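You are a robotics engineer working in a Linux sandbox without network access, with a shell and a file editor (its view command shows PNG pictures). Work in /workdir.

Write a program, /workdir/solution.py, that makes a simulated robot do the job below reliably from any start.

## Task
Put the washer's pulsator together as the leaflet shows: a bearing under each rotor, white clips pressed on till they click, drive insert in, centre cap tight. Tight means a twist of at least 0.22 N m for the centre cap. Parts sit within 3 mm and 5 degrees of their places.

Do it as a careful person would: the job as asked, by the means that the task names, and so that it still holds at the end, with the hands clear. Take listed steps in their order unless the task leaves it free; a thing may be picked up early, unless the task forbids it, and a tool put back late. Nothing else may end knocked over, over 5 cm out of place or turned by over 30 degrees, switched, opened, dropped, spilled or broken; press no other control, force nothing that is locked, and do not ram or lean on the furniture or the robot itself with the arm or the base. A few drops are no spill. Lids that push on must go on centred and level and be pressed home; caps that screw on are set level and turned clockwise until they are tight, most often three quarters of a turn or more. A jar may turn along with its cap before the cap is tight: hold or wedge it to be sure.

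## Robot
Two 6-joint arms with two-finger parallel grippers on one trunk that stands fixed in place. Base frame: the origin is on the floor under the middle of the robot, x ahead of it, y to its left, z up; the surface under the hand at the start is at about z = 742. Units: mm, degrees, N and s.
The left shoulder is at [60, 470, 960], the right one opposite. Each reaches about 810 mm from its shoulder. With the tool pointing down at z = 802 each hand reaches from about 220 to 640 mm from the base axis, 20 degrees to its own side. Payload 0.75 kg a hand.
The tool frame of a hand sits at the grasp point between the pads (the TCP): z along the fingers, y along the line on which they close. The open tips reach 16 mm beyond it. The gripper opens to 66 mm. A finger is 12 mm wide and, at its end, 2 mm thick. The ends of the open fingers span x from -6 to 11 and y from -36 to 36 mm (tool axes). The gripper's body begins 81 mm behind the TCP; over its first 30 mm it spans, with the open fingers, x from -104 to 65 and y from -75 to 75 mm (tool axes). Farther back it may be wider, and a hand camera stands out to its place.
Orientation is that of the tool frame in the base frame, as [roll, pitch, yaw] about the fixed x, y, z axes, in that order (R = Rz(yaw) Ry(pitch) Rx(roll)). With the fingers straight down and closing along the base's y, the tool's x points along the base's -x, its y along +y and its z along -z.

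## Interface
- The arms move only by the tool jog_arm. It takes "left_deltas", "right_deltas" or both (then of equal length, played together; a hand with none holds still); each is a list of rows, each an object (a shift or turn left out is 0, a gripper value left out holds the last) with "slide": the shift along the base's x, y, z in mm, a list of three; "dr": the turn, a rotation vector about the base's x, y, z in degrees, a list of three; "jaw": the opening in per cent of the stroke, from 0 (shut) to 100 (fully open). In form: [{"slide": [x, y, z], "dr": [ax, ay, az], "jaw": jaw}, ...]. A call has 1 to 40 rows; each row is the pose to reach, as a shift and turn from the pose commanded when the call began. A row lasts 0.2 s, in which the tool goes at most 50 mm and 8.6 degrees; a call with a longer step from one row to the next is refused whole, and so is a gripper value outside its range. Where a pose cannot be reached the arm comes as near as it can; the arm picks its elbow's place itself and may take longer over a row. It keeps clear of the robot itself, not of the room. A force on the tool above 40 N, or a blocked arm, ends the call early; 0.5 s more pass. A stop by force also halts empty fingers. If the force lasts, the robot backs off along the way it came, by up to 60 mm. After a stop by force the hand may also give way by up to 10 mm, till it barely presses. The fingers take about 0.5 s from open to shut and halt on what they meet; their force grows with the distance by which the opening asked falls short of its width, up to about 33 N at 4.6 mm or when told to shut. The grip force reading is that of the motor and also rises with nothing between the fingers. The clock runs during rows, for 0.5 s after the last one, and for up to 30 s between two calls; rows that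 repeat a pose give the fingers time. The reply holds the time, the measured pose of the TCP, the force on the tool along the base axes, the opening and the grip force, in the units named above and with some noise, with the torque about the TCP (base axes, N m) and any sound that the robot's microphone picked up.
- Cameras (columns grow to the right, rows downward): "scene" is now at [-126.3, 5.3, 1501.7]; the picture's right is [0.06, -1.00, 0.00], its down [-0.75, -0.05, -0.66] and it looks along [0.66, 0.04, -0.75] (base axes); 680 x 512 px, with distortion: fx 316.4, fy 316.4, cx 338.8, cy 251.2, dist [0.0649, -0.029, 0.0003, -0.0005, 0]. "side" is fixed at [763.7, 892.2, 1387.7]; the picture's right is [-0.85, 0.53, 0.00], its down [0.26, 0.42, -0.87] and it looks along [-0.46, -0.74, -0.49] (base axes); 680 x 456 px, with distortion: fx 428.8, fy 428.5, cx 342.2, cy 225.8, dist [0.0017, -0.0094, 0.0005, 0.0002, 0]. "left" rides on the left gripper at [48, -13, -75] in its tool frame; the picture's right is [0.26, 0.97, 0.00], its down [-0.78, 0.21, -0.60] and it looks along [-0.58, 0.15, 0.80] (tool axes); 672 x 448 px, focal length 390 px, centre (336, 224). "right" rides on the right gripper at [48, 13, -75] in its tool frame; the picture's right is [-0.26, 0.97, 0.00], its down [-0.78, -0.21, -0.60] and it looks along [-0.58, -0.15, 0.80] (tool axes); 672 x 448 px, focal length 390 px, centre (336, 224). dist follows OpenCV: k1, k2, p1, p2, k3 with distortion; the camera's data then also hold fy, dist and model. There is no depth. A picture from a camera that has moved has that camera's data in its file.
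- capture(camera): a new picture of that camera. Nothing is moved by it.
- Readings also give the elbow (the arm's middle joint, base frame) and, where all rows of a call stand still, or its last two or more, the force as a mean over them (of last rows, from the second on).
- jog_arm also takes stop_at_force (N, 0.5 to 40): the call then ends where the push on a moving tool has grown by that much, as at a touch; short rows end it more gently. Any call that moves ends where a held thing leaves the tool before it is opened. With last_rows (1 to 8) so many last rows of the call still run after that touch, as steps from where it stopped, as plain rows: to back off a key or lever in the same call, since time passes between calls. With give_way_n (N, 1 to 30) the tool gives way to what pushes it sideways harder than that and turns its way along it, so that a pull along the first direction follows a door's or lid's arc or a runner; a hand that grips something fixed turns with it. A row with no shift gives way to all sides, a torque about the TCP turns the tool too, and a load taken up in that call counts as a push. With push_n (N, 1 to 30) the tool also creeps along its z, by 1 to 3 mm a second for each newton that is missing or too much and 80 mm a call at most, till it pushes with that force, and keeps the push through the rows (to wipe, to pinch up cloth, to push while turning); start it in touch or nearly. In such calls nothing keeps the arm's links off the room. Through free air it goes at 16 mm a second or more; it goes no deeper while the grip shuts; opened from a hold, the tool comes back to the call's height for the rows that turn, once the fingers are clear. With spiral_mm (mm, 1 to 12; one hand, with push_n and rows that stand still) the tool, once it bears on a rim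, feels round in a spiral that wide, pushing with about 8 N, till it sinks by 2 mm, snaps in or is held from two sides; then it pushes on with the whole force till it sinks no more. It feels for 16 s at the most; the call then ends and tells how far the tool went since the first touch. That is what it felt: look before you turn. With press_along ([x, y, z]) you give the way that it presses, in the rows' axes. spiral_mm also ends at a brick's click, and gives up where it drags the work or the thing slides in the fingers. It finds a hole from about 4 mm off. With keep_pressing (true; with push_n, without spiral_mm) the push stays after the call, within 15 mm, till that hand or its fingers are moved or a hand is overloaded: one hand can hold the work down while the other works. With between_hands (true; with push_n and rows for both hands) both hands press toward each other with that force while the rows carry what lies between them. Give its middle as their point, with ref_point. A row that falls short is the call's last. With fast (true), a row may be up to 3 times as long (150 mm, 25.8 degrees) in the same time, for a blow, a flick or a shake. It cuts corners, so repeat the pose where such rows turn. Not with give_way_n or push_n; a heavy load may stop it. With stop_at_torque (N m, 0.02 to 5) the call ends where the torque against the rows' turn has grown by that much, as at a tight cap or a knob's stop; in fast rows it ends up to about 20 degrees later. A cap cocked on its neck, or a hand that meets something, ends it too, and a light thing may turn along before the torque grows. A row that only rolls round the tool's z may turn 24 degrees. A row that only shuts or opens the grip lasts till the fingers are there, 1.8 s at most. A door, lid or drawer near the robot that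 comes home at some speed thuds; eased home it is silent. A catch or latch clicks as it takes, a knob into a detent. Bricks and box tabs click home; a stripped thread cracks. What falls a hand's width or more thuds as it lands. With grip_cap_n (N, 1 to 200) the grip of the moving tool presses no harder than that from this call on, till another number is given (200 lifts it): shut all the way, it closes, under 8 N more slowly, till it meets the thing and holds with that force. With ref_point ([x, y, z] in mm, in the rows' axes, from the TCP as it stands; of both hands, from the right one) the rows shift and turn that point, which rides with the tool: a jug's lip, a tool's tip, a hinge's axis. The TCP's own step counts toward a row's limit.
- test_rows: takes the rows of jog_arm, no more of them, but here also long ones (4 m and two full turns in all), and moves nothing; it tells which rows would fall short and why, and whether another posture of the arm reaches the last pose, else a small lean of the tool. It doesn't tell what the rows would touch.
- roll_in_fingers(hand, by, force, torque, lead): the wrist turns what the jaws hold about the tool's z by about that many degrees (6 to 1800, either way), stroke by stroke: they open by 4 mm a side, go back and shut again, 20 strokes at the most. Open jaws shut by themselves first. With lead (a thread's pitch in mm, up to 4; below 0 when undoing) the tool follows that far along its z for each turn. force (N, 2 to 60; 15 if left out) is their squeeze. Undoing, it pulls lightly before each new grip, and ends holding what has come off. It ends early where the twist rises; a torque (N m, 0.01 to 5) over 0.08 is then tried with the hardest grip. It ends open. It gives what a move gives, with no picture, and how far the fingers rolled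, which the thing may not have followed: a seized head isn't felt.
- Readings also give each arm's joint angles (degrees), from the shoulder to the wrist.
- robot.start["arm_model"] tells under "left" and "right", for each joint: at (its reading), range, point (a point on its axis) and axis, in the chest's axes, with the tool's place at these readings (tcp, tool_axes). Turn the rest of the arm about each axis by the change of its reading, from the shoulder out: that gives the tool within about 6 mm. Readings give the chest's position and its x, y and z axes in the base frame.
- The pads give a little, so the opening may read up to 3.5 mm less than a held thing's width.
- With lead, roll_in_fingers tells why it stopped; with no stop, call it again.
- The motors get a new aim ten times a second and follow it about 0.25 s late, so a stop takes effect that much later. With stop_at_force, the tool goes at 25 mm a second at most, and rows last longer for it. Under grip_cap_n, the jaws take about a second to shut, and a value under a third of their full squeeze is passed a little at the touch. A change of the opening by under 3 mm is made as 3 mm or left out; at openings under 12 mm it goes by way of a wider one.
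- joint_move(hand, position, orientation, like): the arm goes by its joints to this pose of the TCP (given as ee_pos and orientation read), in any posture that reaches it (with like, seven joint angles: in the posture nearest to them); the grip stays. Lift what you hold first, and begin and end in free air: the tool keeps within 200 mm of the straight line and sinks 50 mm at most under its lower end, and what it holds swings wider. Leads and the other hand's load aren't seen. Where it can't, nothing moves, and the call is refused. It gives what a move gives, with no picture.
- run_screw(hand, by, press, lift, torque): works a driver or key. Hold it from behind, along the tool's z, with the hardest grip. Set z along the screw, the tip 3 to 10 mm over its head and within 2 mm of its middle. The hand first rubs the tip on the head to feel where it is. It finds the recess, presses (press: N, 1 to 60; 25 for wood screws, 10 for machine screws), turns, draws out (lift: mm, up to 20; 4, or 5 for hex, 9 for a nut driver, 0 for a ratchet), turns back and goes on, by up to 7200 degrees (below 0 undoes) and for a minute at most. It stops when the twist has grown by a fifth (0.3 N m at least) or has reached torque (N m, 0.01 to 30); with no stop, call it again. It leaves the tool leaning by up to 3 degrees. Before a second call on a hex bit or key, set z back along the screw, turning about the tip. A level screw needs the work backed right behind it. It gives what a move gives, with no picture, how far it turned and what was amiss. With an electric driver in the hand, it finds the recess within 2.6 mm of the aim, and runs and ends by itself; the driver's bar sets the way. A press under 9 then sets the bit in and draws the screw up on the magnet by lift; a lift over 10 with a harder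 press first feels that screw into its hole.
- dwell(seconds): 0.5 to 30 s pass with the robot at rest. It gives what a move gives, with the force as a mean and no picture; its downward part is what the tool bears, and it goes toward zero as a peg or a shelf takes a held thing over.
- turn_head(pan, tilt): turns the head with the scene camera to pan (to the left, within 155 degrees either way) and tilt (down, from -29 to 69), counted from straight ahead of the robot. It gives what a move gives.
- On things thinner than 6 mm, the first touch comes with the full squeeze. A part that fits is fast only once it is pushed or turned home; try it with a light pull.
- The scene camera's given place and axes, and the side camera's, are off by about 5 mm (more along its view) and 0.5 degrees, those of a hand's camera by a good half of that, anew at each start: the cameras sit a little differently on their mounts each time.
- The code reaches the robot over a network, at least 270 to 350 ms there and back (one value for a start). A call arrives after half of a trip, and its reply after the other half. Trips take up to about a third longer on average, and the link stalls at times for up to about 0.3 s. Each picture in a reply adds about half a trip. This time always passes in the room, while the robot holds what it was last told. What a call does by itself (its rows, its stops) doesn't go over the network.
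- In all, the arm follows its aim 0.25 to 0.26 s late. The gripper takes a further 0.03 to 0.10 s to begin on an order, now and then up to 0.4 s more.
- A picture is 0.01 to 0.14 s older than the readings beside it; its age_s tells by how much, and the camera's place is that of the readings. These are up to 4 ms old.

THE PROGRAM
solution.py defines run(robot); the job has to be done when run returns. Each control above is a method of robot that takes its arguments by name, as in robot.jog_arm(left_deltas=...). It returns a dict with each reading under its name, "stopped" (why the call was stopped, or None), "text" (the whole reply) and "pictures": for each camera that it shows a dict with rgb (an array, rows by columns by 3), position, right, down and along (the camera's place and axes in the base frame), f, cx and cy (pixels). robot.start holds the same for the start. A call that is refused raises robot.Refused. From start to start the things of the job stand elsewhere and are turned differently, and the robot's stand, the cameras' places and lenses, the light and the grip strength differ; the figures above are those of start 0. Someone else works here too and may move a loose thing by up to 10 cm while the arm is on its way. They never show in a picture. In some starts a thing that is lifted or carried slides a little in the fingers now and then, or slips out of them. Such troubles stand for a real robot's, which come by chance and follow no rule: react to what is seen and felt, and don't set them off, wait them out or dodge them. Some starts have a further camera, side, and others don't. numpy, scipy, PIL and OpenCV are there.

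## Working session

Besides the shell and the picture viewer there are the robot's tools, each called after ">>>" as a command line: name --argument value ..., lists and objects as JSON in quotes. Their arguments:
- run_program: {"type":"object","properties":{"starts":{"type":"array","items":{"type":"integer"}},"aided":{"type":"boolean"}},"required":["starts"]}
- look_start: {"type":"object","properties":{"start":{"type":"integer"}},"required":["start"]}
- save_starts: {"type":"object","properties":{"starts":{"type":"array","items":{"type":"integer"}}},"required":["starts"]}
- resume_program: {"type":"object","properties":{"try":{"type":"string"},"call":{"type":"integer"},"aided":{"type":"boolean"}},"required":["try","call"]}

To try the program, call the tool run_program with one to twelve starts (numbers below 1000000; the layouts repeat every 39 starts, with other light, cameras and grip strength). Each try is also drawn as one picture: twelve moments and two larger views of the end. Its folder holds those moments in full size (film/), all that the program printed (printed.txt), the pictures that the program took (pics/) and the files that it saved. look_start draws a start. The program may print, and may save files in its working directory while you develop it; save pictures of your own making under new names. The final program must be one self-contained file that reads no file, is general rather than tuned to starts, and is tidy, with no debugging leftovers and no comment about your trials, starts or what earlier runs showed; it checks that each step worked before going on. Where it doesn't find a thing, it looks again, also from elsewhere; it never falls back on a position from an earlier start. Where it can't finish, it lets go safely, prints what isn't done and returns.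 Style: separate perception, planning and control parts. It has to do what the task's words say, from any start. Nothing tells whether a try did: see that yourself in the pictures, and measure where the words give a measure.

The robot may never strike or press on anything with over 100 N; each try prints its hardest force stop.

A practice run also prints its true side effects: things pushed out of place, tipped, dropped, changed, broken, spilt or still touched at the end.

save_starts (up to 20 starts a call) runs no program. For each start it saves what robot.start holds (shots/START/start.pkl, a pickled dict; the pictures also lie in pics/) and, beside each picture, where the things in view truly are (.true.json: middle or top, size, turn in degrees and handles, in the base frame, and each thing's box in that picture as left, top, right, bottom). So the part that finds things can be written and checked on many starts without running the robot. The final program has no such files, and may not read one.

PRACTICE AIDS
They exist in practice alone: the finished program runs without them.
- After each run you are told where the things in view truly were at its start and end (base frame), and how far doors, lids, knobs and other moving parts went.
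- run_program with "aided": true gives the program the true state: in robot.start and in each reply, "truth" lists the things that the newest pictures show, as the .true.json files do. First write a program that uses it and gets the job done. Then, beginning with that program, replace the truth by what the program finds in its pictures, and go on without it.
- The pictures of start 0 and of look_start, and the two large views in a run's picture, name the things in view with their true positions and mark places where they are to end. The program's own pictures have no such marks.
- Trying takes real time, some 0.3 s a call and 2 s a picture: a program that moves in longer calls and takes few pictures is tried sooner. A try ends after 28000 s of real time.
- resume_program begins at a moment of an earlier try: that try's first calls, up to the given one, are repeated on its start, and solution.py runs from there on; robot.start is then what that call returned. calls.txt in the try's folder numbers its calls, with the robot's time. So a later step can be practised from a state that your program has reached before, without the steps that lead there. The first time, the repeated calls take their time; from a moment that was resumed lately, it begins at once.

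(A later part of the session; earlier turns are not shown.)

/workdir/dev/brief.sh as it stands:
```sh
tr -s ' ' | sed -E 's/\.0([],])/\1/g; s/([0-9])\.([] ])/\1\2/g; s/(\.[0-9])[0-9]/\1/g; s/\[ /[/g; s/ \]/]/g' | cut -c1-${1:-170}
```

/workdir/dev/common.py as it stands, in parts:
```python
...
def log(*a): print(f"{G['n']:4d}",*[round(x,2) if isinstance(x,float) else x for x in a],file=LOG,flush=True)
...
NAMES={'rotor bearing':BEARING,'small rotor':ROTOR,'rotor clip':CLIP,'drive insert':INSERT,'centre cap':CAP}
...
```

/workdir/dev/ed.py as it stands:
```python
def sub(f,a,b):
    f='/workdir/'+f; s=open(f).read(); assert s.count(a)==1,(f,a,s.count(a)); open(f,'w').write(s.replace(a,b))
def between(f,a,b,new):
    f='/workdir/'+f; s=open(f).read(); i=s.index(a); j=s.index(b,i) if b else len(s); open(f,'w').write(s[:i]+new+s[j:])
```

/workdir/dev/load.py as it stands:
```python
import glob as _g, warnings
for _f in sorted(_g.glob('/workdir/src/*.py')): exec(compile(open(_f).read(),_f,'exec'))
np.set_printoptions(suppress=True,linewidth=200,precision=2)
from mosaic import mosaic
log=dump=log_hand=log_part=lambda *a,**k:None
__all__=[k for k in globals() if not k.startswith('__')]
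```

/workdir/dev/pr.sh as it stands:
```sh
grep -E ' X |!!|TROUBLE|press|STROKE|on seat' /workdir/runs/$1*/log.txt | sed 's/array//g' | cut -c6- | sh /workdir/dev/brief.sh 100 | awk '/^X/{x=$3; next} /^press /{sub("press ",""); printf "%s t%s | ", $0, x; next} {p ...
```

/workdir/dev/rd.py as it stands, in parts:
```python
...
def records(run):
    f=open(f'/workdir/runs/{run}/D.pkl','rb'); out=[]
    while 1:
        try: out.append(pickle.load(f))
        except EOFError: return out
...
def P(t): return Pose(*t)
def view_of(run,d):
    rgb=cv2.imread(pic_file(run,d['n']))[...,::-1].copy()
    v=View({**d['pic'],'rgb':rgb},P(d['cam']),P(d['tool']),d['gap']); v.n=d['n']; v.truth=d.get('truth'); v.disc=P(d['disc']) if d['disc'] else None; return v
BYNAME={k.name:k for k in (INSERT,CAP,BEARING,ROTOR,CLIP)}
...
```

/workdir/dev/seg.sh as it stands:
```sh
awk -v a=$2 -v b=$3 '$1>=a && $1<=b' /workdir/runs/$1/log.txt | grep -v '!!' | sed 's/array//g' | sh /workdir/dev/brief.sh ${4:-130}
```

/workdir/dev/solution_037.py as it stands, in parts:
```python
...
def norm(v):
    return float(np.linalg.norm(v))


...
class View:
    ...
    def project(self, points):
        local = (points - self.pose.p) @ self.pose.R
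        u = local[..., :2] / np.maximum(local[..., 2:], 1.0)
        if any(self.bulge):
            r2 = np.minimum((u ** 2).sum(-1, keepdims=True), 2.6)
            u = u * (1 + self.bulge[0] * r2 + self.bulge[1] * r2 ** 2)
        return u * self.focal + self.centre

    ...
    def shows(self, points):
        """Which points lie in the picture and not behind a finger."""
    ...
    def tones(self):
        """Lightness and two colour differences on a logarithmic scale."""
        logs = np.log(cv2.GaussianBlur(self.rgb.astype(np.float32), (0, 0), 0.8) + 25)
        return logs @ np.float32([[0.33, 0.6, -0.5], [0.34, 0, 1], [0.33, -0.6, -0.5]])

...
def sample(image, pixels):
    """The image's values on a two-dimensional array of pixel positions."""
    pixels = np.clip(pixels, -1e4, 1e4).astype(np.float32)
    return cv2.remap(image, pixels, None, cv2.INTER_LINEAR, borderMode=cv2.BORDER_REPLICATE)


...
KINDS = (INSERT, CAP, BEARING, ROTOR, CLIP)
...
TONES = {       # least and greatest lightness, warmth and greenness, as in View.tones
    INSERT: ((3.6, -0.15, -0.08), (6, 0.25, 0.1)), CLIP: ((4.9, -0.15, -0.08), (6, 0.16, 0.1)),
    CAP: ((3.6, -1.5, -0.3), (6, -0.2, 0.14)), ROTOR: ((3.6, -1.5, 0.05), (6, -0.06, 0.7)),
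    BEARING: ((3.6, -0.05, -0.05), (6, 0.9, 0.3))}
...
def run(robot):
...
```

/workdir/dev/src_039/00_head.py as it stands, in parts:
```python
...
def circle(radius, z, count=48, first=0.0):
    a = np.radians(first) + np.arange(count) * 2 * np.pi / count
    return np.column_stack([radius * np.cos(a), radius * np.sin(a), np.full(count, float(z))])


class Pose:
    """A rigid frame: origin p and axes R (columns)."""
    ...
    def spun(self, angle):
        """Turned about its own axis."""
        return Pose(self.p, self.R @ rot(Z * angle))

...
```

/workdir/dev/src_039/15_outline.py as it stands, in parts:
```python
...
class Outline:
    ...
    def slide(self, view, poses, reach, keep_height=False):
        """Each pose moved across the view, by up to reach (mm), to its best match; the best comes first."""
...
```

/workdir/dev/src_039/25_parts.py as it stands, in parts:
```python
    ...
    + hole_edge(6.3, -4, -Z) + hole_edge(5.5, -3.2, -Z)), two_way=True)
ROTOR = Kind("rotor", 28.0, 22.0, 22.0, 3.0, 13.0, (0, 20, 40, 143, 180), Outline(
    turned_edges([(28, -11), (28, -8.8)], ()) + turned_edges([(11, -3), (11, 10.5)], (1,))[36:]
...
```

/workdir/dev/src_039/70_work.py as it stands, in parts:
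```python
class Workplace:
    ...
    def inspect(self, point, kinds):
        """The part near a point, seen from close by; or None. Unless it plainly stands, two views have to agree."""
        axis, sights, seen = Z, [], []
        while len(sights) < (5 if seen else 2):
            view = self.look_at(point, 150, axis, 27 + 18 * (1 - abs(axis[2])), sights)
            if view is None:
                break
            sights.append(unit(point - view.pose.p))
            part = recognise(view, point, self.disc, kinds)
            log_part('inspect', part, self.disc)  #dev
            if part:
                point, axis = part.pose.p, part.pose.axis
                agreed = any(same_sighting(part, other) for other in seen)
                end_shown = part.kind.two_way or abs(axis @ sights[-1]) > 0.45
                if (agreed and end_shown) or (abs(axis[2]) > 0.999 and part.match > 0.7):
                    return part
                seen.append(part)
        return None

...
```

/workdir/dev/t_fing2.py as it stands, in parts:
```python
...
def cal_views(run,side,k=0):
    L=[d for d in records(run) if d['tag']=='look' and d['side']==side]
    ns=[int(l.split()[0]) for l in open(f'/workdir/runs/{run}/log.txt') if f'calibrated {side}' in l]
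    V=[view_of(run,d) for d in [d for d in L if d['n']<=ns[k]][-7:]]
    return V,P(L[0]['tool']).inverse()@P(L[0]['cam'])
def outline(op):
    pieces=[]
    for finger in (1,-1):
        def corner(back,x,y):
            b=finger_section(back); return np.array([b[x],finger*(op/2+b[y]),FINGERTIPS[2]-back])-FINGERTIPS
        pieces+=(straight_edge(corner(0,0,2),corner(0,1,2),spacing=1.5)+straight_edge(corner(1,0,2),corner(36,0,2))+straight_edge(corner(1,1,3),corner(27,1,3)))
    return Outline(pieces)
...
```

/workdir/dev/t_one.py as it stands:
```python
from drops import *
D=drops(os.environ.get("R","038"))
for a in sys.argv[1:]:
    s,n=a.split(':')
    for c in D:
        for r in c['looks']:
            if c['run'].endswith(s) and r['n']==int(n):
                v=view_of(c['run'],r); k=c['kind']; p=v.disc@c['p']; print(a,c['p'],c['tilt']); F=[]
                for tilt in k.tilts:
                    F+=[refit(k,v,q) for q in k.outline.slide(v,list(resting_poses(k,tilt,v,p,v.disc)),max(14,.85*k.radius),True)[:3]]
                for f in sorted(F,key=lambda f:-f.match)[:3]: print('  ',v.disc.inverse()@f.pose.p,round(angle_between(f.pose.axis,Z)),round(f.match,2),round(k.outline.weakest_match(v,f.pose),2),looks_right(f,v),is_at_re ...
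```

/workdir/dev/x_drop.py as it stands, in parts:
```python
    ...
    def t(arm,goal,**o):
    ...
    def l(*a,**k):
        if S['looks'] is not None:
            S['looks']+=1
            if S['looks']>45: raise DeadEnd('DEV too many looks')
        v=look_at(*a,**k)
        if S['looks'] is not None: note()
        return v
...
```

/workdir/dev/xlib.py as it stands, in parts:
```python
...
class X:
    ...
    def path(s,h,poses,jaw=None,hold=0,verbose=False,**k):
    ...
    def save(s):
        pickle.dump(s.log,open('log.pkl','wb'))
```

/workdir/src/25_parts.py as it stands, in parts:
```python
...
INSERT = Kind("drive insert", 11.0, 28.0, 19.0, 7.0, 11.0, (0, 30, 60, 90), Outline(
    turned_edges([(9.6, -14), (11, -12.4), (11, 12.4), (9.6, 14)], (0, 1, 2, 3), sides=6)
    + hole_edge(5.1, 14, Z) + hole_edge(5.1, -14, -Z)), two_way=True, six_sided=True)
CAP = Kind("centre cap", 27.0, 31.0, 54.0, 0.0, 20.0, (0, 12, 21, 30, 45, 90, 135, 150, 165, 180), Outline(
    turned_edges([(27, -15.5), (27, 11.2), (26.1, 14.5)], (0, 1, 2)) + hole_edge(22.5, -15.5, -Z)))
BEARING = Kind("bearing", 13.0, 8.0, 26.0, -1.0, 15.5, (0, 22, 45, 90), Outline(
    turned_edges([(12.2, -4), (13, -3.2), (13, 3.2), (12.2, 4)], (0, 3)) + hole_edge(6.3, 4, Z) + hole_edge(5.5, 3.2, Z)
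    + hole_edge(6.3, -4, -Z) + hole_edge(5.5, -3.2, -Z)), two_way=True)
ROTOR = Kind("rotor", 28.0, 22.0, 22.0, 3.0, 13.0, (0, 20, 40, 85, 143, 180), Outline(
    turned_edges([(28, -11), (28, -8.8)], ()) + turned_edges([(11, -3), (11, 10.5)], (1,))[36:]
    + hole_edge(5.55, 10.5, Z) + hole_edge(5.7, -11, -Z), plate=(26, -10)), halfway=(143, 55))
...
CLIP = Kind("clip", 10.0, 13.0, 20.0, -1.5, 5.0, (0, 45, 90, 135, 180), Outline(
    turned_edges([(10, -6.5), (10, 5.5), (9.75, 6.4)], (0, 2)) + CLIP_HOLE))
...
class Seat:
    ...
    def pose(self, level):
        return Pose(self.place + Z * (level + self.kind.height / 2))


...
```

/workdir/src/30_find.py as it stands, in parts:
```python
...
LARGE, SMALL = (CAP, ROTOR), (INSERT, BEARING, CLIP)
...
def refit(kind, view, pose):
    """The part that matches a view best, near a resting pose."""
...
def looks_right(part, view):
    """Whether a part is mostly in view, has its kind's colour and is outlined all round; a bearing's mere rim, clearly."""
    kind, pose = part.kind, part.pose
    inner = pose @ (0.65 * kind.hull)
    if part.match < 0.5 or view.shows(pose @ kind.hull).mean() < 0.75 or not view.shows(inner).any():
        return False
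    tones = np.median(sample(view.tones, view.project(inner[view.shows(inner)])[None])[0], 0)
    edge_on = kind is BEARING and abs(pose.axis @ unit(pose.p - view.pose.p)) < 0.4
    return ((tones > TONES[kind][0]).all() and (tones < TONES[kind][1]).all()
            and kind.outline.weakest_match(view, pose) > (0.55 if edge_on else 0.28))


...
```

View /workdir/tmp/b.png

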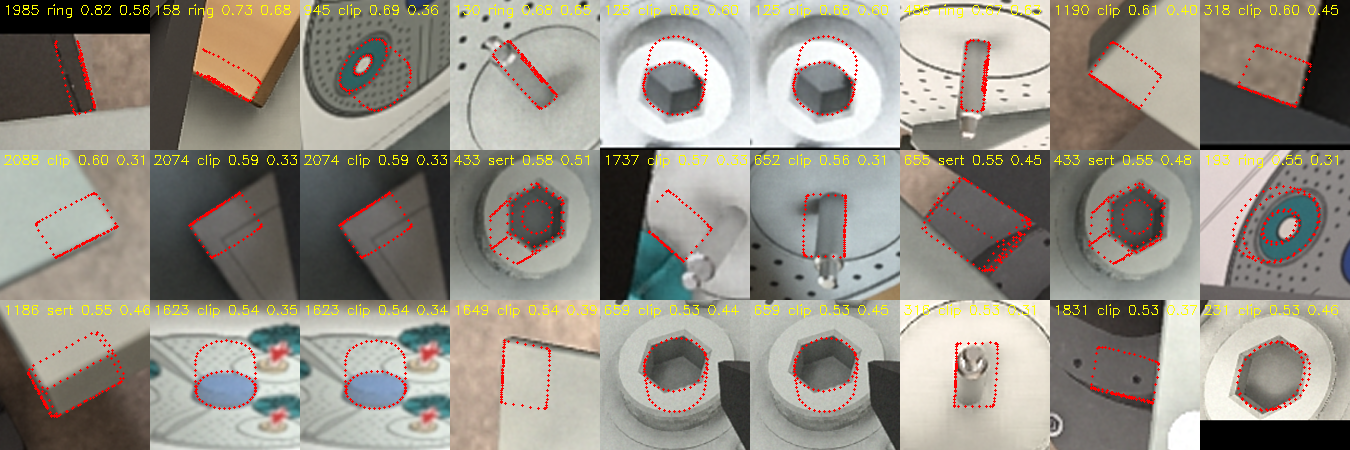

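```bash
cd /workdir && export OMP_NUM_THREADS=1 && cat > tmp/e.py <<'EOF'
import sys; sys.path.insert(0,'/workdir/dev')
from ed import *
sub('src/70_work.py','end_shown = part.kind.two_way or abs(axis @ sights[-1]) > 0.45','end_shown = part.kind is INSERT or abs(axis @ sights[-1]) > 0.45')
sub('src/30_find.py','''    """Whether a part is mostly in view, has its kind's colour and is outlined all round; a bearing's mere rim, clearly."""''','''    """Whether a part is mostly in view, has its kind's colour and is outlined all round.

    A bearing seen edge-on is a plain bar, like much else, so it has to match better.
    """''')
EOF
python tmp/e.py && sh dev/build.sh dev/x_drop.py && cd dev && R=039 timeout 575 python t_drop.py pos
```

```text
2058 solution.py
drive insert far 14 lump 11 suspect 11 | close 25 any 24 ok 23 [0.55 0.69 0.77 0.48 0.53 0.65]
centre cap far 8 lump 8 suspect 8 | close 20 any 19 ok 18 [0.79 0.84 0.86 0.75 0.77 0.83]
bearing far 36 lump 36 suspect 34 | close 59 any 50 ok 47 [0.69 0.77 0.88 0.56 0.7  0.84]
rotor far 27 lump 24 suspect 23 | close 49 any 43 ok 37 [0.64 0.79 0.87 0.48 0.61 0.84]
clip far 37 lump 36 suspect 35 | close 49 any 48 ok 46 [0.62 0.75 0.84 0.48 0.62 0.76]
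317 s
```

View /workdir/tmp/a.png

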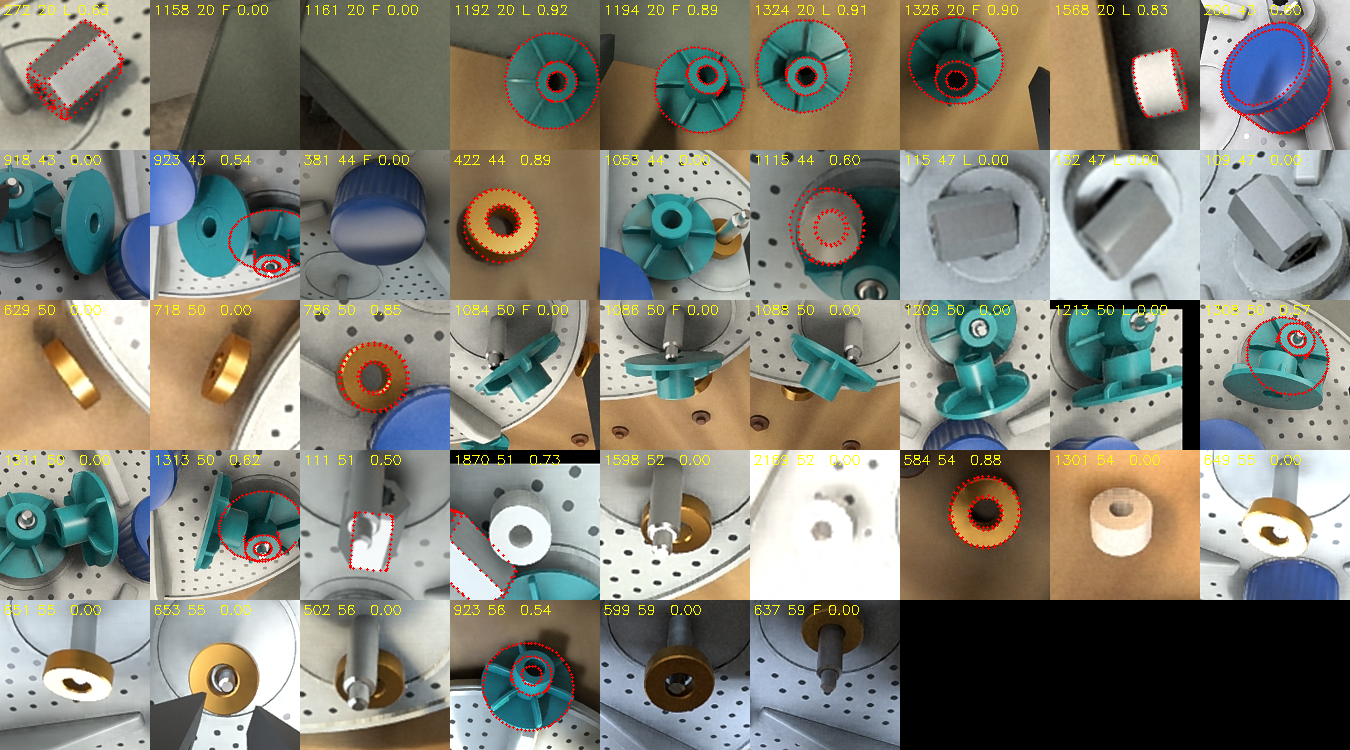

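```bash
cd /workdir/dev && export OMP_NUM_THREADS=1 && cat rd.py | head -60; cat t_gate.py; R=039 python t_one.py 254:1301 250:1311 250:1313 243:918 247:109 247:115 244:381 244:1053
```

```text
import pickle,glob,sys
from load import *
def records(run):
    f=open(f'/workdir/runs/{run}/D.pkl','rb'); out=[]
    while 1:
        try: out.append(pickle.load(f))
        except EOFError: return out
import functools,os
@functools.cache
def _files(run):
    fs=sorted((f for f in glob.glob(f'/workdir/runs/{run}/pics/*.png') if not os.path.basename(f).startswith('000')),key=lambda f:int(os.path.basename(f).split('_')[0]))
    ns=[int(l.split()[0]) for l in open(f'/workdir/runs/{run}/calls.txt') if 'capture' in l]
    assert len(fs)==len(ns),(len(fs),len(ns))
    return dict(zip(ns,fs))
def pic_file(run,n): return _files(run)[n]
def P(t): return Pose(*t)
def view_of(run,d):
    rgb=cv2.imread(pic_file(run,d['n']))[...,::-1].copy()
    v=View({**d['pic'],'rgb':rgb},P(d['cam']),P(d['tool']),d['gap']); v.n=d['n']; v.truth=d.get('truth'); v.disc=P(d['disc']) if d['disc'] else None; return v
BYNAME={k.name:k for k in (INSERT,CAP,BEARING,ROTOR,CLIP)}
def crop(v,items,size=160,out=420,at=None,text=''):
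    c=v.project(items[0][1].p) if at is None else np.array(at,float); s=out/size
    M=np.float32([[s,0,out/2-s*c[0]],[0,s,out/2-s*c[1]]]); im=cv2.warpAffine(v.rgb,M,(out,out),flags=cv2.INTER_CUBIC)
    for (k,ps),col in zip(items,[(255,0,0),(0,255,0),(0,0,255)]*9):
        for p in k.outline.trace(v,ps)[1]: cv2.circle(im,tuple(np.round((p-c)*s+out/2).astype(int).tolist()),1,col,-1)
    cv2.putText(im,f'{v.n} {text}',(3,14),0,.45,(255,255,0),1); return im
def sheet(ims,name,cols=3):
    ims=list(ims)
    while len(ims)%cols: ims.append(ims[0]*0)
    cv2.imwrite(f'/workdir/tmp/{name}.png',np.vstack([np.hstack(ims[i:i+cols]) for i in range(0,len(ims),cols)])[...,::-1])
"""Gate values of the best right fit (no gates) for true parts."""
from t_drop import *
def one(i):
    c=D[i]
    V=[(v,p) for v,p in visible(c,400) if angle_between(p-v.pose.p,-Z)<52 and not hidden(v,p,c['kind'])]; k=c['kind']; out=[]
    for far in (1,0):
        for v,p in [a for a in V if (norm(a[1]-a[0].pose.p)>220)==far][:3]:
            poses=k.outline.slide(v,list(resting_poses(k,v,p,v.disc)),10,keep_height=True)
            poses=[q for q in poses if lies_level(q)][:4]+[q for q in poses if not lies_level(q)][:3]
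            r=max((refit(k,v,q) for q in poses),key=lambda r:r.match+.05*lies_level(r.pose)); t=angle_between(r.pose.axis,Z); fold=lambda t:min(t,180-t)
            ok=abs(fold(t)-fold(c['tilt']))<13 and norm(r.pose.p-p)<10
            inner=r.pose@(0.65*k.hull); tones=np.median(sample(v.tones,v.project(inner)[None])[0],0)
            out.append((KINDS.index(k),far,ok,r.match,k.outline.weakest_match(v,r.pose),*tones))
    return out
with mp.Pool(2) as pool: R=np.array(sum(pool.map(one,range(len(D)),1),[]))
for i,k in enumerate(KINDS):
    for far in (1,0):
        s=R[(R[:,0]==i)&(R[:,1]==far)]; g=s[s[:,2]>0]
        print(k.name,far,len(g),'/',len(s),'match',np.percentile(g[:,3],[0,10,50]),'weak',np.percentile(g[:,4],[0,10,50]),'tones',g[:,5:].min(0),g[:,5:].max(0))
254:1301 [ 100. -175.  -17.] 90
   [ 101.47 -175.28  -17.81] 90 0.88 0.86 False True
   [ 101.66 -175.71  -17.7 ] 90 0.86 0.83 False True
   [ 101.64 -175.66  -17.75] 90 0.85 0.82 False True
250:1311 [61.  0. 28.] 88
   [60.22 -0.45 27.01] 90 0.41 0.31 False True
   [57.17 -4.51 20.95] 142 0.4 0.3 False True
   [59.85 -2.05 27.14] 142 0.36 0.3 False True
250:1313 [61.  0. 28.] 88
   [90.65 -1.93 16.18] 0 0.62 0.46 True True
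   [89.62 -1.07 18.16] 0 0.61 0.43 True True
   [87.95  1.21 21.78] 22 0.53 0.46 True True
243:918 [51. -1. 20.] 124
   [48.24 -2.96 18.54] 139 0.4 0.29 False True
   [46.87 -3.7  30.18] 90 0.37 -0.13 False True
   [48.   -5.96 16.77] 140 0.36 0.24 False True
247:109 [-1.  3. 20.] 70
   [-0.99  5.31 20.88] 60 0.67 0.53 True False
   [-0.59  1.56 23.08] 90 0.42 0.24 False True
   [-0.7   3.41 21.43] 37 0.41 0.12 False False
247:115 [-1.  3. 20.] 70
   [-0.88  4.67 17.47] 67 0.41 0.34 False False
   [-0.03  4.24  9.6 ] 90 0.36 0.26 False False
   [-0.63  2.17 22.39] 90 0.34 0.28 False True
244:381 [ 0.  0. 24.] 0
   [ 1.55  2.1  15.53] 1 0.8 0.76 False True
   [ 1.61  2.15 15.45] 1 0.79 0.72 False True
   [ 1.83  2.19 15.27] 0 0.77 0.67 False True
244:1053 [-13. -59.  14.] 9
   [-11.14 -55.38  14.83] 9 0.8 0.75 True True
   [-10.02 -56.47  12.12] 0 0.44 0.34 False True
   [ 12.48 -48.08  25.61] 92 0.43 0.12 False True
```

```bash
cd /workdir/dev && export OMP_NUM_THREADS=1 && cat > t_tone.py <<'EOF'
"""Tones of true parts in recorded views."""
from rd import *
import multiprocessing as mp
cv2.setNumThreads(1)
def one(run):
    out=[]; last=None
    for d in records(run):
        if d['tag']=='look': last=d
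        elif d['tag']=='fit' and d['what'] in ('again','inspect') and d['n']<2300 and last.get('truth'):
            k=BYNAME[d['kind']]; ps=P(d['pose'])
            if not any(NAMES.get(t['name']) is k and norm(ps.p-t['centre'])<14 for t in last['truth']): continue
            try: v=view_of(run,last)
            except Exception as e: return out
            inner=ps@(0.65*k.hull); s=v.shows(inner)
            if s.any(): out.append((int(run[:3]),int(run.split('start')[1]),d['n'],KINDS.index(k),d['what']=='again',*np.median(sample(v.tones,v.project(inner[s])[None])[0],0)))
    return out
runs=[os.path.basename(os.path.dirname(f)) for f in sorted(glob.glob('/workdir/runs/03[45689]_*/D.pkl'))]
with mp.Pool(2) as pool: R=np.array(sum(pool.map(one,runs,1),[]),float)
np.save('/workdir/tmp/tones.npy',R)
for i,k in enumerate(KINDS):
    s=R[R[:,3]==i]; bad=~((s[:,5:]>TONES[k][0]).all(1)&(s[:,5:]<TONES[k][1]).all(1))
    print(k.name,len(s),'bad',bad.sum(),TONES[k]); print(np.percentile(s[:,5:],[0,1,10,50,90,99,100],axis=0).T.round(2))
    for b in s[bad][:12]: print('   ',b.round(2))
EOF
timeout 570 python t_tone.py; grep -n -A6 'TONES' solution_037.py | head -30
```

```text
633:TONES = {       # least and greatest lightness, warmth and greenness, as in View.tones
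634-    INSERT: ((3.6, -0.15, -0.08), (6, 0.25, 0.1)), CLIP: ((4.9, -0.15, -0.08), (6, 0.16, 0.1)),
635-    CAP: ((3.6, -1.5, -0.3), (6, -0.2, 0.14)), ROTOR: ((3.6, -1.5, 0.05), (6, -0.06, 0.7)),
636-    BEARING: ((3.6, -0.05, -0.05), (6, 0.9, 0.3))}
637-LARGE, SMALL = (CAP, ROTOR), (INSERT, BEARING, CLIP)
638-
639-
--
720:    return ((tones > TONES[kind][0]).all() and (tones < TONES[kind][1]).all() and max(sunk, afloat) < 7
721-            and np.abs(np.array(kind.tilts) - tilt).min() < 25
722-            and np.linalg.norm((RIBS - local.p)[:, :2], axis=1).min() > 5 and norm(local.p[:2]) > 25)
723-
724-
725-def recognise(view, point, disc, kinds, reach=14.0):
726-    """The part that explains the most edges near a point; or None."""multiprocessing.pool.RemoteTraceback: 
"""
Traceback (most recent call last):
  File "/workdir/dev/t_tone.py", line 11, in one
    if not any(NAMES.get(t['name']) is k and norm(ps.p-t['centre'])<14 for t in last['truth']): continue
           ~~~^^^^^^^^^^^^^^^^^^^^^^^^^^^^^^^^^^^^^^^^^^^^^^^^^^^^^^^^^^^^^^^^^^^^^^^^^^^^^^^^
  File "/workdir/dev/t_tone.py", line 11, in <genexpr>
    if not any(NAMES.get(t['name']) is k and norm(ps.p-t['centre'])<14 for t in last['truth']): continue
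               ^^^^^
NameError: name 'NAMES' is not defined
"""

The above exception was the direct cause of the following exception:

Traceback (most recent call last):
  File "/workdir/dev/t_tone.py", line 18, in <module>
    with mp.Pool(2) as pool: R=np.array(sum(pool.map(one,runs,1),[]),float)
                                            ~~~~~~~~^^^^^^^^^^^^
NameError: name 'NAMES' is not defined
```

```bash
cd /workdir/dev && export OMP_NUM_THREADS=1 && sed -i "s/^cv2.setNumThreads(1)/cv2.setNumThreads(1); NAMES=dict(zip(('drive insert','centre cap','rotor bearing','small rotor','rotor clip'),KINDS))/" t_tone.py && timeout 570 python t_tone.py
```

```text
drive insert 404 bad 6 ((3.6, -0.15, -0.08), (6, 0.25, 0.1))
[[ 4.22  4.55  4.73  5.07  5.57  5.63  5.63]
 [-0.11 -0.06 -0.02  0.03  0.12  0.27  0.37]
 [-0.03 -0.01 -0.01  0.01  0.03  0.04  0.05]]
    [ 36.   138.   131.     0.     1.     4.88   0.35   0.04]
    [ 36.   138.   137.     0.     1.     4.9    0.37   0.05]
    [ 38.   243.   275.     0.     1.     5.07   0.26   0.03]
    [ 38.   243.   281.     0.     1.     4.97   0.27   0.03]
    [ 39.   243.   105.     0.     1.     5.06   0.27   0.04]
    [ 39.   243.   111.     0.     1.     5.     0.28   0.03]
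centre cap 394 bad 0 ((3.6, -1.5, -0.3), (6, -0.2, 0.14))
[[ 3.72  3.84  4.06  4.72  5.04  5.22  5.29]
 [-0.65 -0.62 -0.55 -0.46 -0.37 -0.31 -0.27]
 [-0.11 -0.1  -0.08 -0.06 -0.03  0.03  0.05]]
bearing 519 bad 0 ((3.6, -0.05, -0.05), (6, 0.9, 0.3))
[[3.77 3.93 4.4  4.98 5.46 5.62 5.63]
 [0.   0.02 0.24 0.51 0.57 0.59 0.61]
 [0.   0.01 0.13 0.17 0.19 0.22 0.23]]
rotor 724 bad 2 ((3.6, -1.5, 0.05), (6, -0.06, 0.7))
[[ 3.79  4.01  4.27  4.78  5.02  5.18  5.48]
 [-0.71 -0.6  -0.54 -0.39 -0.25 -0.18  0.01]
 [ 0.04  0.16  0.22  0.3   0.4   0.45  0.47]]
    [  38.    254.   1850.      3.      1.      5.48   -0.03    0.07]
    [  38.    254.   1856.      3.      1.      5.47    0.01    0.04]
clip 743 bad 21 ((4.75, -0.15, -0.08), (6, 0.16, 0.1))
[[ 4.36  4.63  5.16  5.56  5.63  5.63  5.63]
 [-0.11 -0.04 -0.02  0.01  0.08  0.17  0.29]
 [-0.01 -0.01 -0.    0.01  0.02  0.04  0.1 ]]
    [  36.    125.   1096.      4.      1.      4.36    0.02    0.03]
    [ 36.   139.   964.     4.     1.     4.86   0.17   0.02]
    [  38.    240.   1857.      4.      1.      4.63    0.11    0.03]
    [  38.    240.   1886.      4.      1.      4.71    0.25    0.02]
    [  38.    240.   1892.      4.      1.      4.5     0.22    0.01]
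    [  38.    246.   2086.      4.      1.      4.73    0.18    0.02]
    [  38.    246.   2092.      4.      1.      4.57    0.17    0.02]
    [  38.    246.   2098.      4.      1.      4.5     0.16    0.02]
    [  38.    246.   2136.      4.      1.      4.7     0.17    0.02]
    [  38.    246.   2142.      4.      1.      4.6     0.17    0.02]
    [  38.    246.   2148.      4.      1.      4.63    0.17    0.02]
    [  38.    247.   1916.      4.      1.      4.48    0.23    0.04]
```

```bash
cd /workdir/dev && export OMP_NUM_THREADS=1 && python - <<'EOF'
from rd import *
R=records('039_start254'); L=[r for r in R if r['tag']=='look' and r.get('truth')]
print([ (t['name'],t.get('tilt'),t['centre']) for t in L[20]['truth']])
EOF
cat > t_tone2.py <<'EOF'
"""Tones of true upright parts on the board in recorded search and inspection views."""
from rd import *
import multiprocessing as mp
cv2.setNumThreads(1); NAMES=dict(zip(('drive insert','centre cap','rotor bearing','small rotor','rotor clip'),KINDS))
def one(run):
    out=[]; ns={int(l.split()[0]) for l in open(f'/workdir/runs/{run}/log.txt') if ' search ' in l or ' inspect ' in l}
    L=[d for d in records(run) if d['tag']=='look' and d['n'] in ns and d.get('truth') and d['n']<2300][:45]
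    for d in L:
        try: v=view_of(run,d)
        except Exception: return out
        for t in d['truth']:
            k=NAMES.get(t['name'])
            if k is None or (t.get('tilt') or 0)>3: continue
            p=np.array(t['centre'],float)
            if norm((p-v.disc.p)[:2])<150 or norm(p-v.pose.p)>420 or not v.shows(p+circle(k.radius+6,0,8)).all(): continue
            ps=k.outline.slide(v,[Pose(p).spun(a) for a in range(0,60 if k.six_sided else 1,15)],9,True)[0]
            f=refit(k,v,ps)
            if f.match<.6: continue
            inner=f.pose@(0.65*k.hull)
            out.append((int(run[:3]),int(run.split('start')[1]),d['n'],KINDS.index(k),norm(p-v.pose.p)>220,*np.median(sample(v.tones,v.project(inner)[None])[0],0)))
    return out
runs=[os.path.basename(os.path.dirname(f)) for f in sorted(glob.glob('/workdir/runs/03[5689]_*/D.pkl'))]
with mp.Pool(2) as pool: R=np.array(sum(pool.map(one,runs,1),[]),float)
np.save('/workdir/tmp/tones2.npy',R)
for i,k in enumerate(KINDS):
  for far in (1,0):
    s=R[(R[:,3]==i)&(R[:,4]==far)]; bad=~((s[:,5:]>TONES[k][0]).all(1)&(s[:,5:]<TONES[k][1]).all(1))
    print(k.name,far,len(s),'bad',bad.sum(),np.percentile(s[:,5:],[0,1,99,100],axis=0).T.round(2).tolist())
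    for b in s[bad][:4]: print('   ',b.round(2))
EOF
timeout 570 python t_tone2.py
```

```text
[('rotor bearing', 0, [372.0, 141.0, 751.0]), ('small rotor', 0, [428.0, 332.0, 754.0]), ('rotor bearing', 0, [461.0, 135.0, 751.0]), ('small rotor', 15, [298.0, 257.0, 749.0]), ('rotor bearing', 0, [551.0, 128.0, 751.0]), ('small rotor', 15, [293.0, 161.0, 749.0]), ('drive insert', 0, [484.0, -427.0, 757.0]), ('rotor clip', 0, [524.0, -293.0, 750.0]), ('rotor clip', 0, [530.0, -352.0, 750.0]), ('rotor clip', 0, [545.0, -441.0, 750.0]), ('centre cap', 0, [442.0, -290.0, 759.0]), ('teal t-shirt', None, [710.0, -457.0, 760.0]), ('pulsator disc', 0, [457.0, -80.0, 776.0]), ('pulsator parts board', 0, [457.0, -80.0, 744.0]), ('pulsator leaflet', 0, [780.0, -93.0, 864.0])]
drive insert 1 157 bad 37 [[4.54, 4.65, 5.4, 5.46], [-0.04, -0.03, 0.34, 0.36], [-0.01, -0.01, 0.07, 0.07]]
    [ 35.   120.   102.     0.     1.     4.87   0.32   0.06]
    [ 35.   120.   112.     0.     1.     4.84   0.33   0.06]
    [ 35.   123.    49.     0.     1.     5.13   0.31   0.06]
    [ 35.   123.    77.     0.     1.     5.12   0.28   0.06]
drive insert 0 71 bad 10 [[4.33, 4.51, 5.29, 5.31], [-0.05, -0.03, 0.36, 0.4], [-0.01, -0.01, 0.07, 0.07]]
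    [ 35.   123.    43.     0.     0.     5.2    0.32   0.07]
    [ 38.   240.    65.     0.     0.     4.97   0.32   0.05]
    [ 38.   244.    75.     0.     0.     4.82   0.34   0.07]
    [ 38.   247.    45.     0.     0.     4.8    0.31   0.06]
centre cap 1 131 bad 2 [[4.07, 4.48, 5.33, 5.35], [-0.63, -0.59, -0.2, -0.15], [-0.1, -0.09, 0.06, 0.07]]
    [ 38.   243.    57.     1.     1.     5.32  -0.2   -0.09]
    [ 38.   244.   116.     1.     1.     5.15  -0.15  -0.05]
centre cap 0 69 bad 1 [[4.67, 4.68, 5.34, 5.36], [-0.62, -0.61, -0.22, -0.19], [-0.08, -0.08, 0.03, 0.04]]
    [ 38.   244.   106.     1.     0.     5.24  -0.19  -0.05]
bearing 1 313 bad 0 [[4.0, 4.09, 5.63, 5.63], [-0.0, 0.0, 0.61, 0.61], [0.0, 0.0, 0.21, 0.22]]
bearing 0 178 bad 0 [[3.95, 4.04, 5.52, 5.62], [-0.02, 0.1, 0.59, 0.61], [0.01, 0.08, 0.22, 0.23]]
rotor 1 95 bad 0 [[4.12, 4.14, 5.21, 5.24], [-0.64, -0.61, -0.12, -0.09], [0.1, 0.11, 0.45, 0.46]]
rotor 0 88 bad 0 [[4.21, 4.21, 5.13, 5.15], [-0.64, -0.61, -0.22, -0.2], [0.12, 0.16, 0.45, 0.47]]
clip 1 593 bad 4 [[4.92, 5.03, 5.63, 5.63], [-0.05, -0.04, 0.15, 0.18], [-0.02, -0.01, 0.04, 0.05]]
    [ 38.   244.   110.     4.     1.     5.29   0.16   0.04]
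    [ 38.   254.    73.     4.     1.     5.48   0.18   0.01]
    [ 38.   254.    83.     4.     1.     5.48   0.16   0.02]
    [ 38.   254.   126.     4.     1.     5.14   0.18   0.  ]
clip 0 250 bad 0 [[4.81, 5.4, 5.63, 5.63], [-0.05, -0.04, 0.07, 0.08], [-0.01, -0.01, 0.03, 0.04]]
```

```bash
cd /workdir && export OMP_NUM_THREADS=1 && cat > tmp/e.py <<'EOF'
import sys; sys.path.insert(0,'/workdir/dev')
from ed import *
between('src/30_find.py','    INSERT: ((3.6','LARGE, SMALL','''    INSERT: ((3.6, -0.15, -0.08), (6, 0.44, 0.11)), CLIP: ((4.7, -0.15, -0.08), (6, 0.24, 0.1)),
    CAP: ((3.6, -1.5, -0.3), (6, -0.1, 0.14)), ROTOR: ((3.6, -1.5, 0.05), (6, -0.06, 0.7)),
    BEARING: ((3.6, -0.05, -0.05), (6, 0.9, 0.3))}
''')
sub('src/25_parts.py','(0, 20, 40, 85, 143, 180)','(0, 20, 40, 143, 180)')
EOF
python tmp/e.py && sh dev/build.sh dev/x_drop.py && cd dev && timeout 575 python t_drop.py neg
```

```text
2058 solution.py
views 160 lumps 988 false Counter({('clip', 'far'): 24, ('bearing', 'far'): 5, ('clip', 'close'): 5, ('drive insert', 'far'): 4, ('drive insert', 'close'): 1, ('bearing', 'close'): 1})
264 s
```

View /workdir/tmp/b.png

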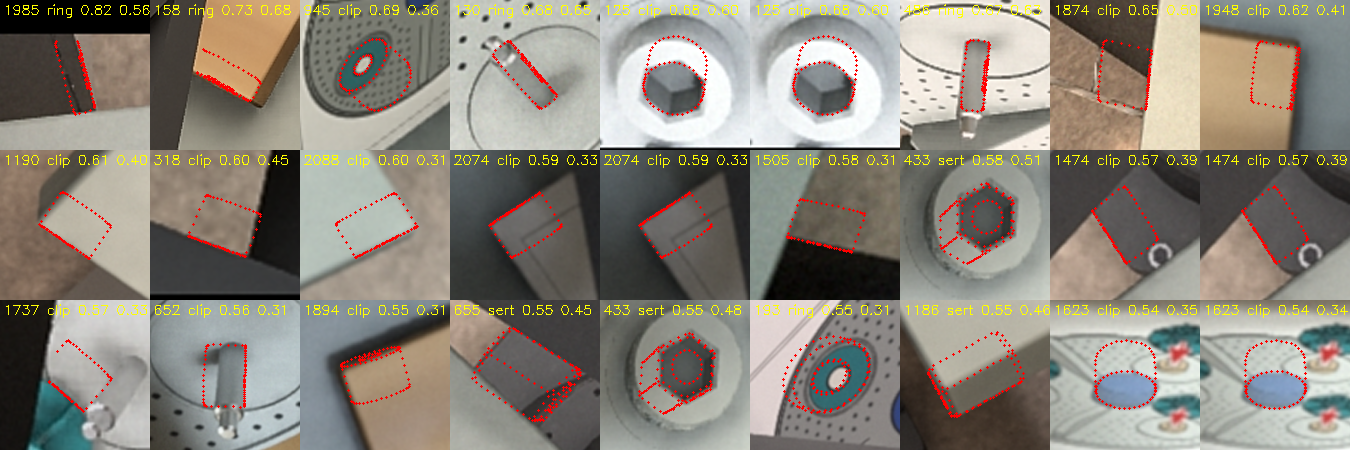

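```bash
cd /workdir && for r in "735 752" "1375 1396" "1440 1455" "1515 1530"; do sh dev/seg.sh 039_start251 $r 200 | grep -v 'on seat' | tail -7; echo; done; sh dev/seg.sh 039_start120 1545 1700 170 | grep -v -e 'on seat' -e sight -e search -e None | cut -c1-150 | head -50; grep -c 'arm stopped' runs/039_*/printed.txt
```

```text
 742 press 28.0 17.8 [3.4 0.1 24.8] [-0.2 -0.1]
 743 press 30.0 17.6 [-0 -0.5 31.6] [-0.1 -0.0]
 744 press 32.0 17.6 [5.0 -0.3 32.5] [-0.1 -0.1]
 745 press 34.0 17.6 [-3.8 -0.8 32.3] [-0.1 -0.1]
 746 TROUBLE the left arm stopped: stopped in row 5 (left hand): the force on the tool passed its limit at 42 N (the readings are from after the stop); the commanded pose is now the measured one
 751 sight [-0.0 -0.5 0.3] [0.0 0.1 -1.7]
 752 pressing left 8.0 0.8

1387 press 24.0 17.4 [6.6 -0.4 24.3] [3.1 -0.6]
1388 press 26.0 17.4 [5.0 -0.6 23.3] [3 -0.6]
1389 press 28.0 17.5 [0.8 -0.4 26.8] [3 -0.6]
1390 press 30.0 17.5 [3.3 -1.3 25.0] [2.8 -0.7]
1391 press 32.0 17.5 [-3.5 -1.7 26.1] [2.8 -0.7]
1392 press 34.0 17.5 [6.2 -1.0 27.7] [2.7 -0.7]
1393 TROUBLE the left arm stopped: stopped in row 4 (left hand): the force on the tool passed its limit at 45 N (the readings are from after the stop); the commanded pose is now the measured one

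1446 press 22.0 17.0 [6.8 0.7 26.1] [1.8 -0.0]
1447 press 24.0 17.1 [3.2 0.1 22.9] [1.7 -0.2]
1448 press 26.0 17.1 [-1.5 0 25.7] [1.7 -0.2]
1449 press 28.0 17.1 [5.6 -0.0 25.4] [1.6 -0.2]
1450 press 30.0 17.1 [-3.2 -0.0 29.1] [1.6 -0.1]
1451 press 32.0 17.1 [5.8 0.4 29.6] [1.6 -0.2]
1452 TROUBLE the left arm stopped: stopped in row 3 (left hand): the force on the tool passed its limit at 44 N (the readings are from after the stop); the commanded pose is now the measured one

1521 press 20.0 16.8 [5.9 0.3 27.9] [1.7 -1.0]
1522 press 22.0 16.9 [1.2 -1.1 26.1] [1.7 -1.0]
1523 press 24.0 16.7 [6.4 -0.1 31.8] [1.7 -1.0]
1524 press 26.0 16.9 [3.9 -0.9 26.8] [1.5 -1.1]
1525 press 28.0 16.8 [-0.9 -0.8 30.7] [1.7 -1.0]
1526 press 30.0 16.8 [4.2 -0.7 32.3] [1.6 -1.0]
1527 TROUBLE the left arm stopped: stopped in row 4 (left hand): the force on the tool passed its limit at 43 N (the readings are from after the stop); the commanded pose is now the measured one

1546 again [0.0 0.0 0.3] [-0 -0 -0] 0.8
1546 grasp miss [-0.1 0.3 -0.1]
1547 gap 18.7
1549 hand [0.0 0.2 -0] 0.8 free [-0.1 0.1 0.7] [0.1 1.8 0.2] 0.9 gap 18.7 (([-12.4, 0.7, -0.2]), 180)
1552 DROP clip 14 29 [-161 -286 80]
1553 LANDED rotor clip [-173 -279 -29] tilt 90 [326, -273, 757] reach 331
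1553 TROUBLE dev drop
1568 inspect clip [-184 -273 -29] tilt 90 0.8 ('err', ([-11., 6., -1]), 90)
1570 inspect clip [-182 -272 -29] tilt 90 0.8 ('err', ([-9., 7., -1]), 90)
1570 == left clip right -55 2.4 True 3942.5
1570 FOUND after 6
1573 again [-2.8 0.5 1.5] [0 0 -0.0] 0.5
1579 again [-0.7 0.1 -0.0] [-0 0 1.0] 0.5
1579 grasp miss [-0.1 0.0 0.3]
1580 gap 19.0
1582 hand [-0.2 -0.0 -0.3] 0.8 free [-0.4 -0.0 0.0] [0.0 -0.8 0.1] 0.9 gap 19.0 (([-11.1, 0.2, 1.4]), 90)
1584 hand [0.0 -0.0 0.0] 0.7 free [-0.2 -0.0 0.2] [0.1 -1.9 0.2] 0.7 gap 19.0 (([-13.6, 1.1, 1.9]), 0)
1590 come down [-1.3 1 -0.1]
1596 come down [-1.9 1.0 -0.5]
1602 come down [-0.6 1.2 0.0]
1608 come down [0.6 -0.2 0.9]
1611 lowered 36.1 [-6.6 -11.2 6.3] [1.0 0.5]
1612 nudged 4.0 35.7 [-2.9 -2.9 8] [1.1 0.3]
1613 nudged 8.0 30.8 [0.5 1.4 8.2] [0.5 -0.6]
1614 nudged 11.0 30.8 [-1.7 -1.3 12.8] [1.0 -0.4]
1615 nudged 14.0 30.9 [-0.4 -0.2 16.0] [1.1 -0.6]
1622 pressing left 0.0 0.8
1629 come down [1.2 0.5 0.6]
1635 come down [0.2 0.8 -0.6]
1637 press 6.0 31.5 [4.4 0.4 14.7] [0.4 0.6]
1638 press 8.0 31.5 [5.2 0.6 17] [0.5 0.7]
1639 press 10.0 31.6 [-0.8 0.4 17.2] [0.5 0.7]
1640 press 12.0 31.6 [6.5 0.4 18.8] [0.4 0.7]
1641 press 14.0 31.7 [-2.2 0.3 17.9] [0.3 0.6]
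1642 press 16.0 31.7 [-7.4 0.7 17.9] [0.4 0.5]
1643 press 18.0 30.4 [6.8 1.2 23.9] [-0.0 1.0]
1644 STROKE 0 30.0 0.2 True
1651 inspect bearing [104 -9 4] tilt 0 0.5 ('err', ([16., -10., 1]), 0)
1659 inspect clip [104 7 17] tilt 0 0.5 ('err', ([16., 6., -20]), 0)
1677 inspect clip [226 130 -34] tilt 0 0.9 ('err', ([9., -12., -1]), 0)
1677 TROUBLE LOST right clip no clip was found within reach
1692 END drive insert (([0 , 0 , -0.6]), 0)
1692 END centre cap (([0 , 0 , 0.9]), 0)
1692 END far bearing (([0 , 1 , -0.6]), 0)
1692 END left bearing (([-1 , -0.2, -0.6]), 0)
1692 END right bearing (([-1 , 152.2, -0.6]), 0)
1692 END far rotor (([-1 , 1 , 7.4]), 0)
1692 END left rotor (([-1 , -0.2, 7.4]), 0)
1692 END right rotor (([0 , -0.7, -0.6]), 0)
1692 END far clip (([0 , 1 , 29.9]), 0)
runs/039_start120/printed.txt:0
runs/039_start243/printed.txt:0
runs/039_start244/printed.txt:0
runs/039_start247/printed.txt:0
runs/039_start250/printed.txt:0
runs/039_start251/printed.txt:0
runs/039_start252/printed.txt:0
runs/039_start254/printed.txt:0
runs/039_start255/printed.txt:0
runs/039_start256/printed.txt:0
runs/039_start257/printed.txt:0
runs/039_start259/printed.txt:0
```

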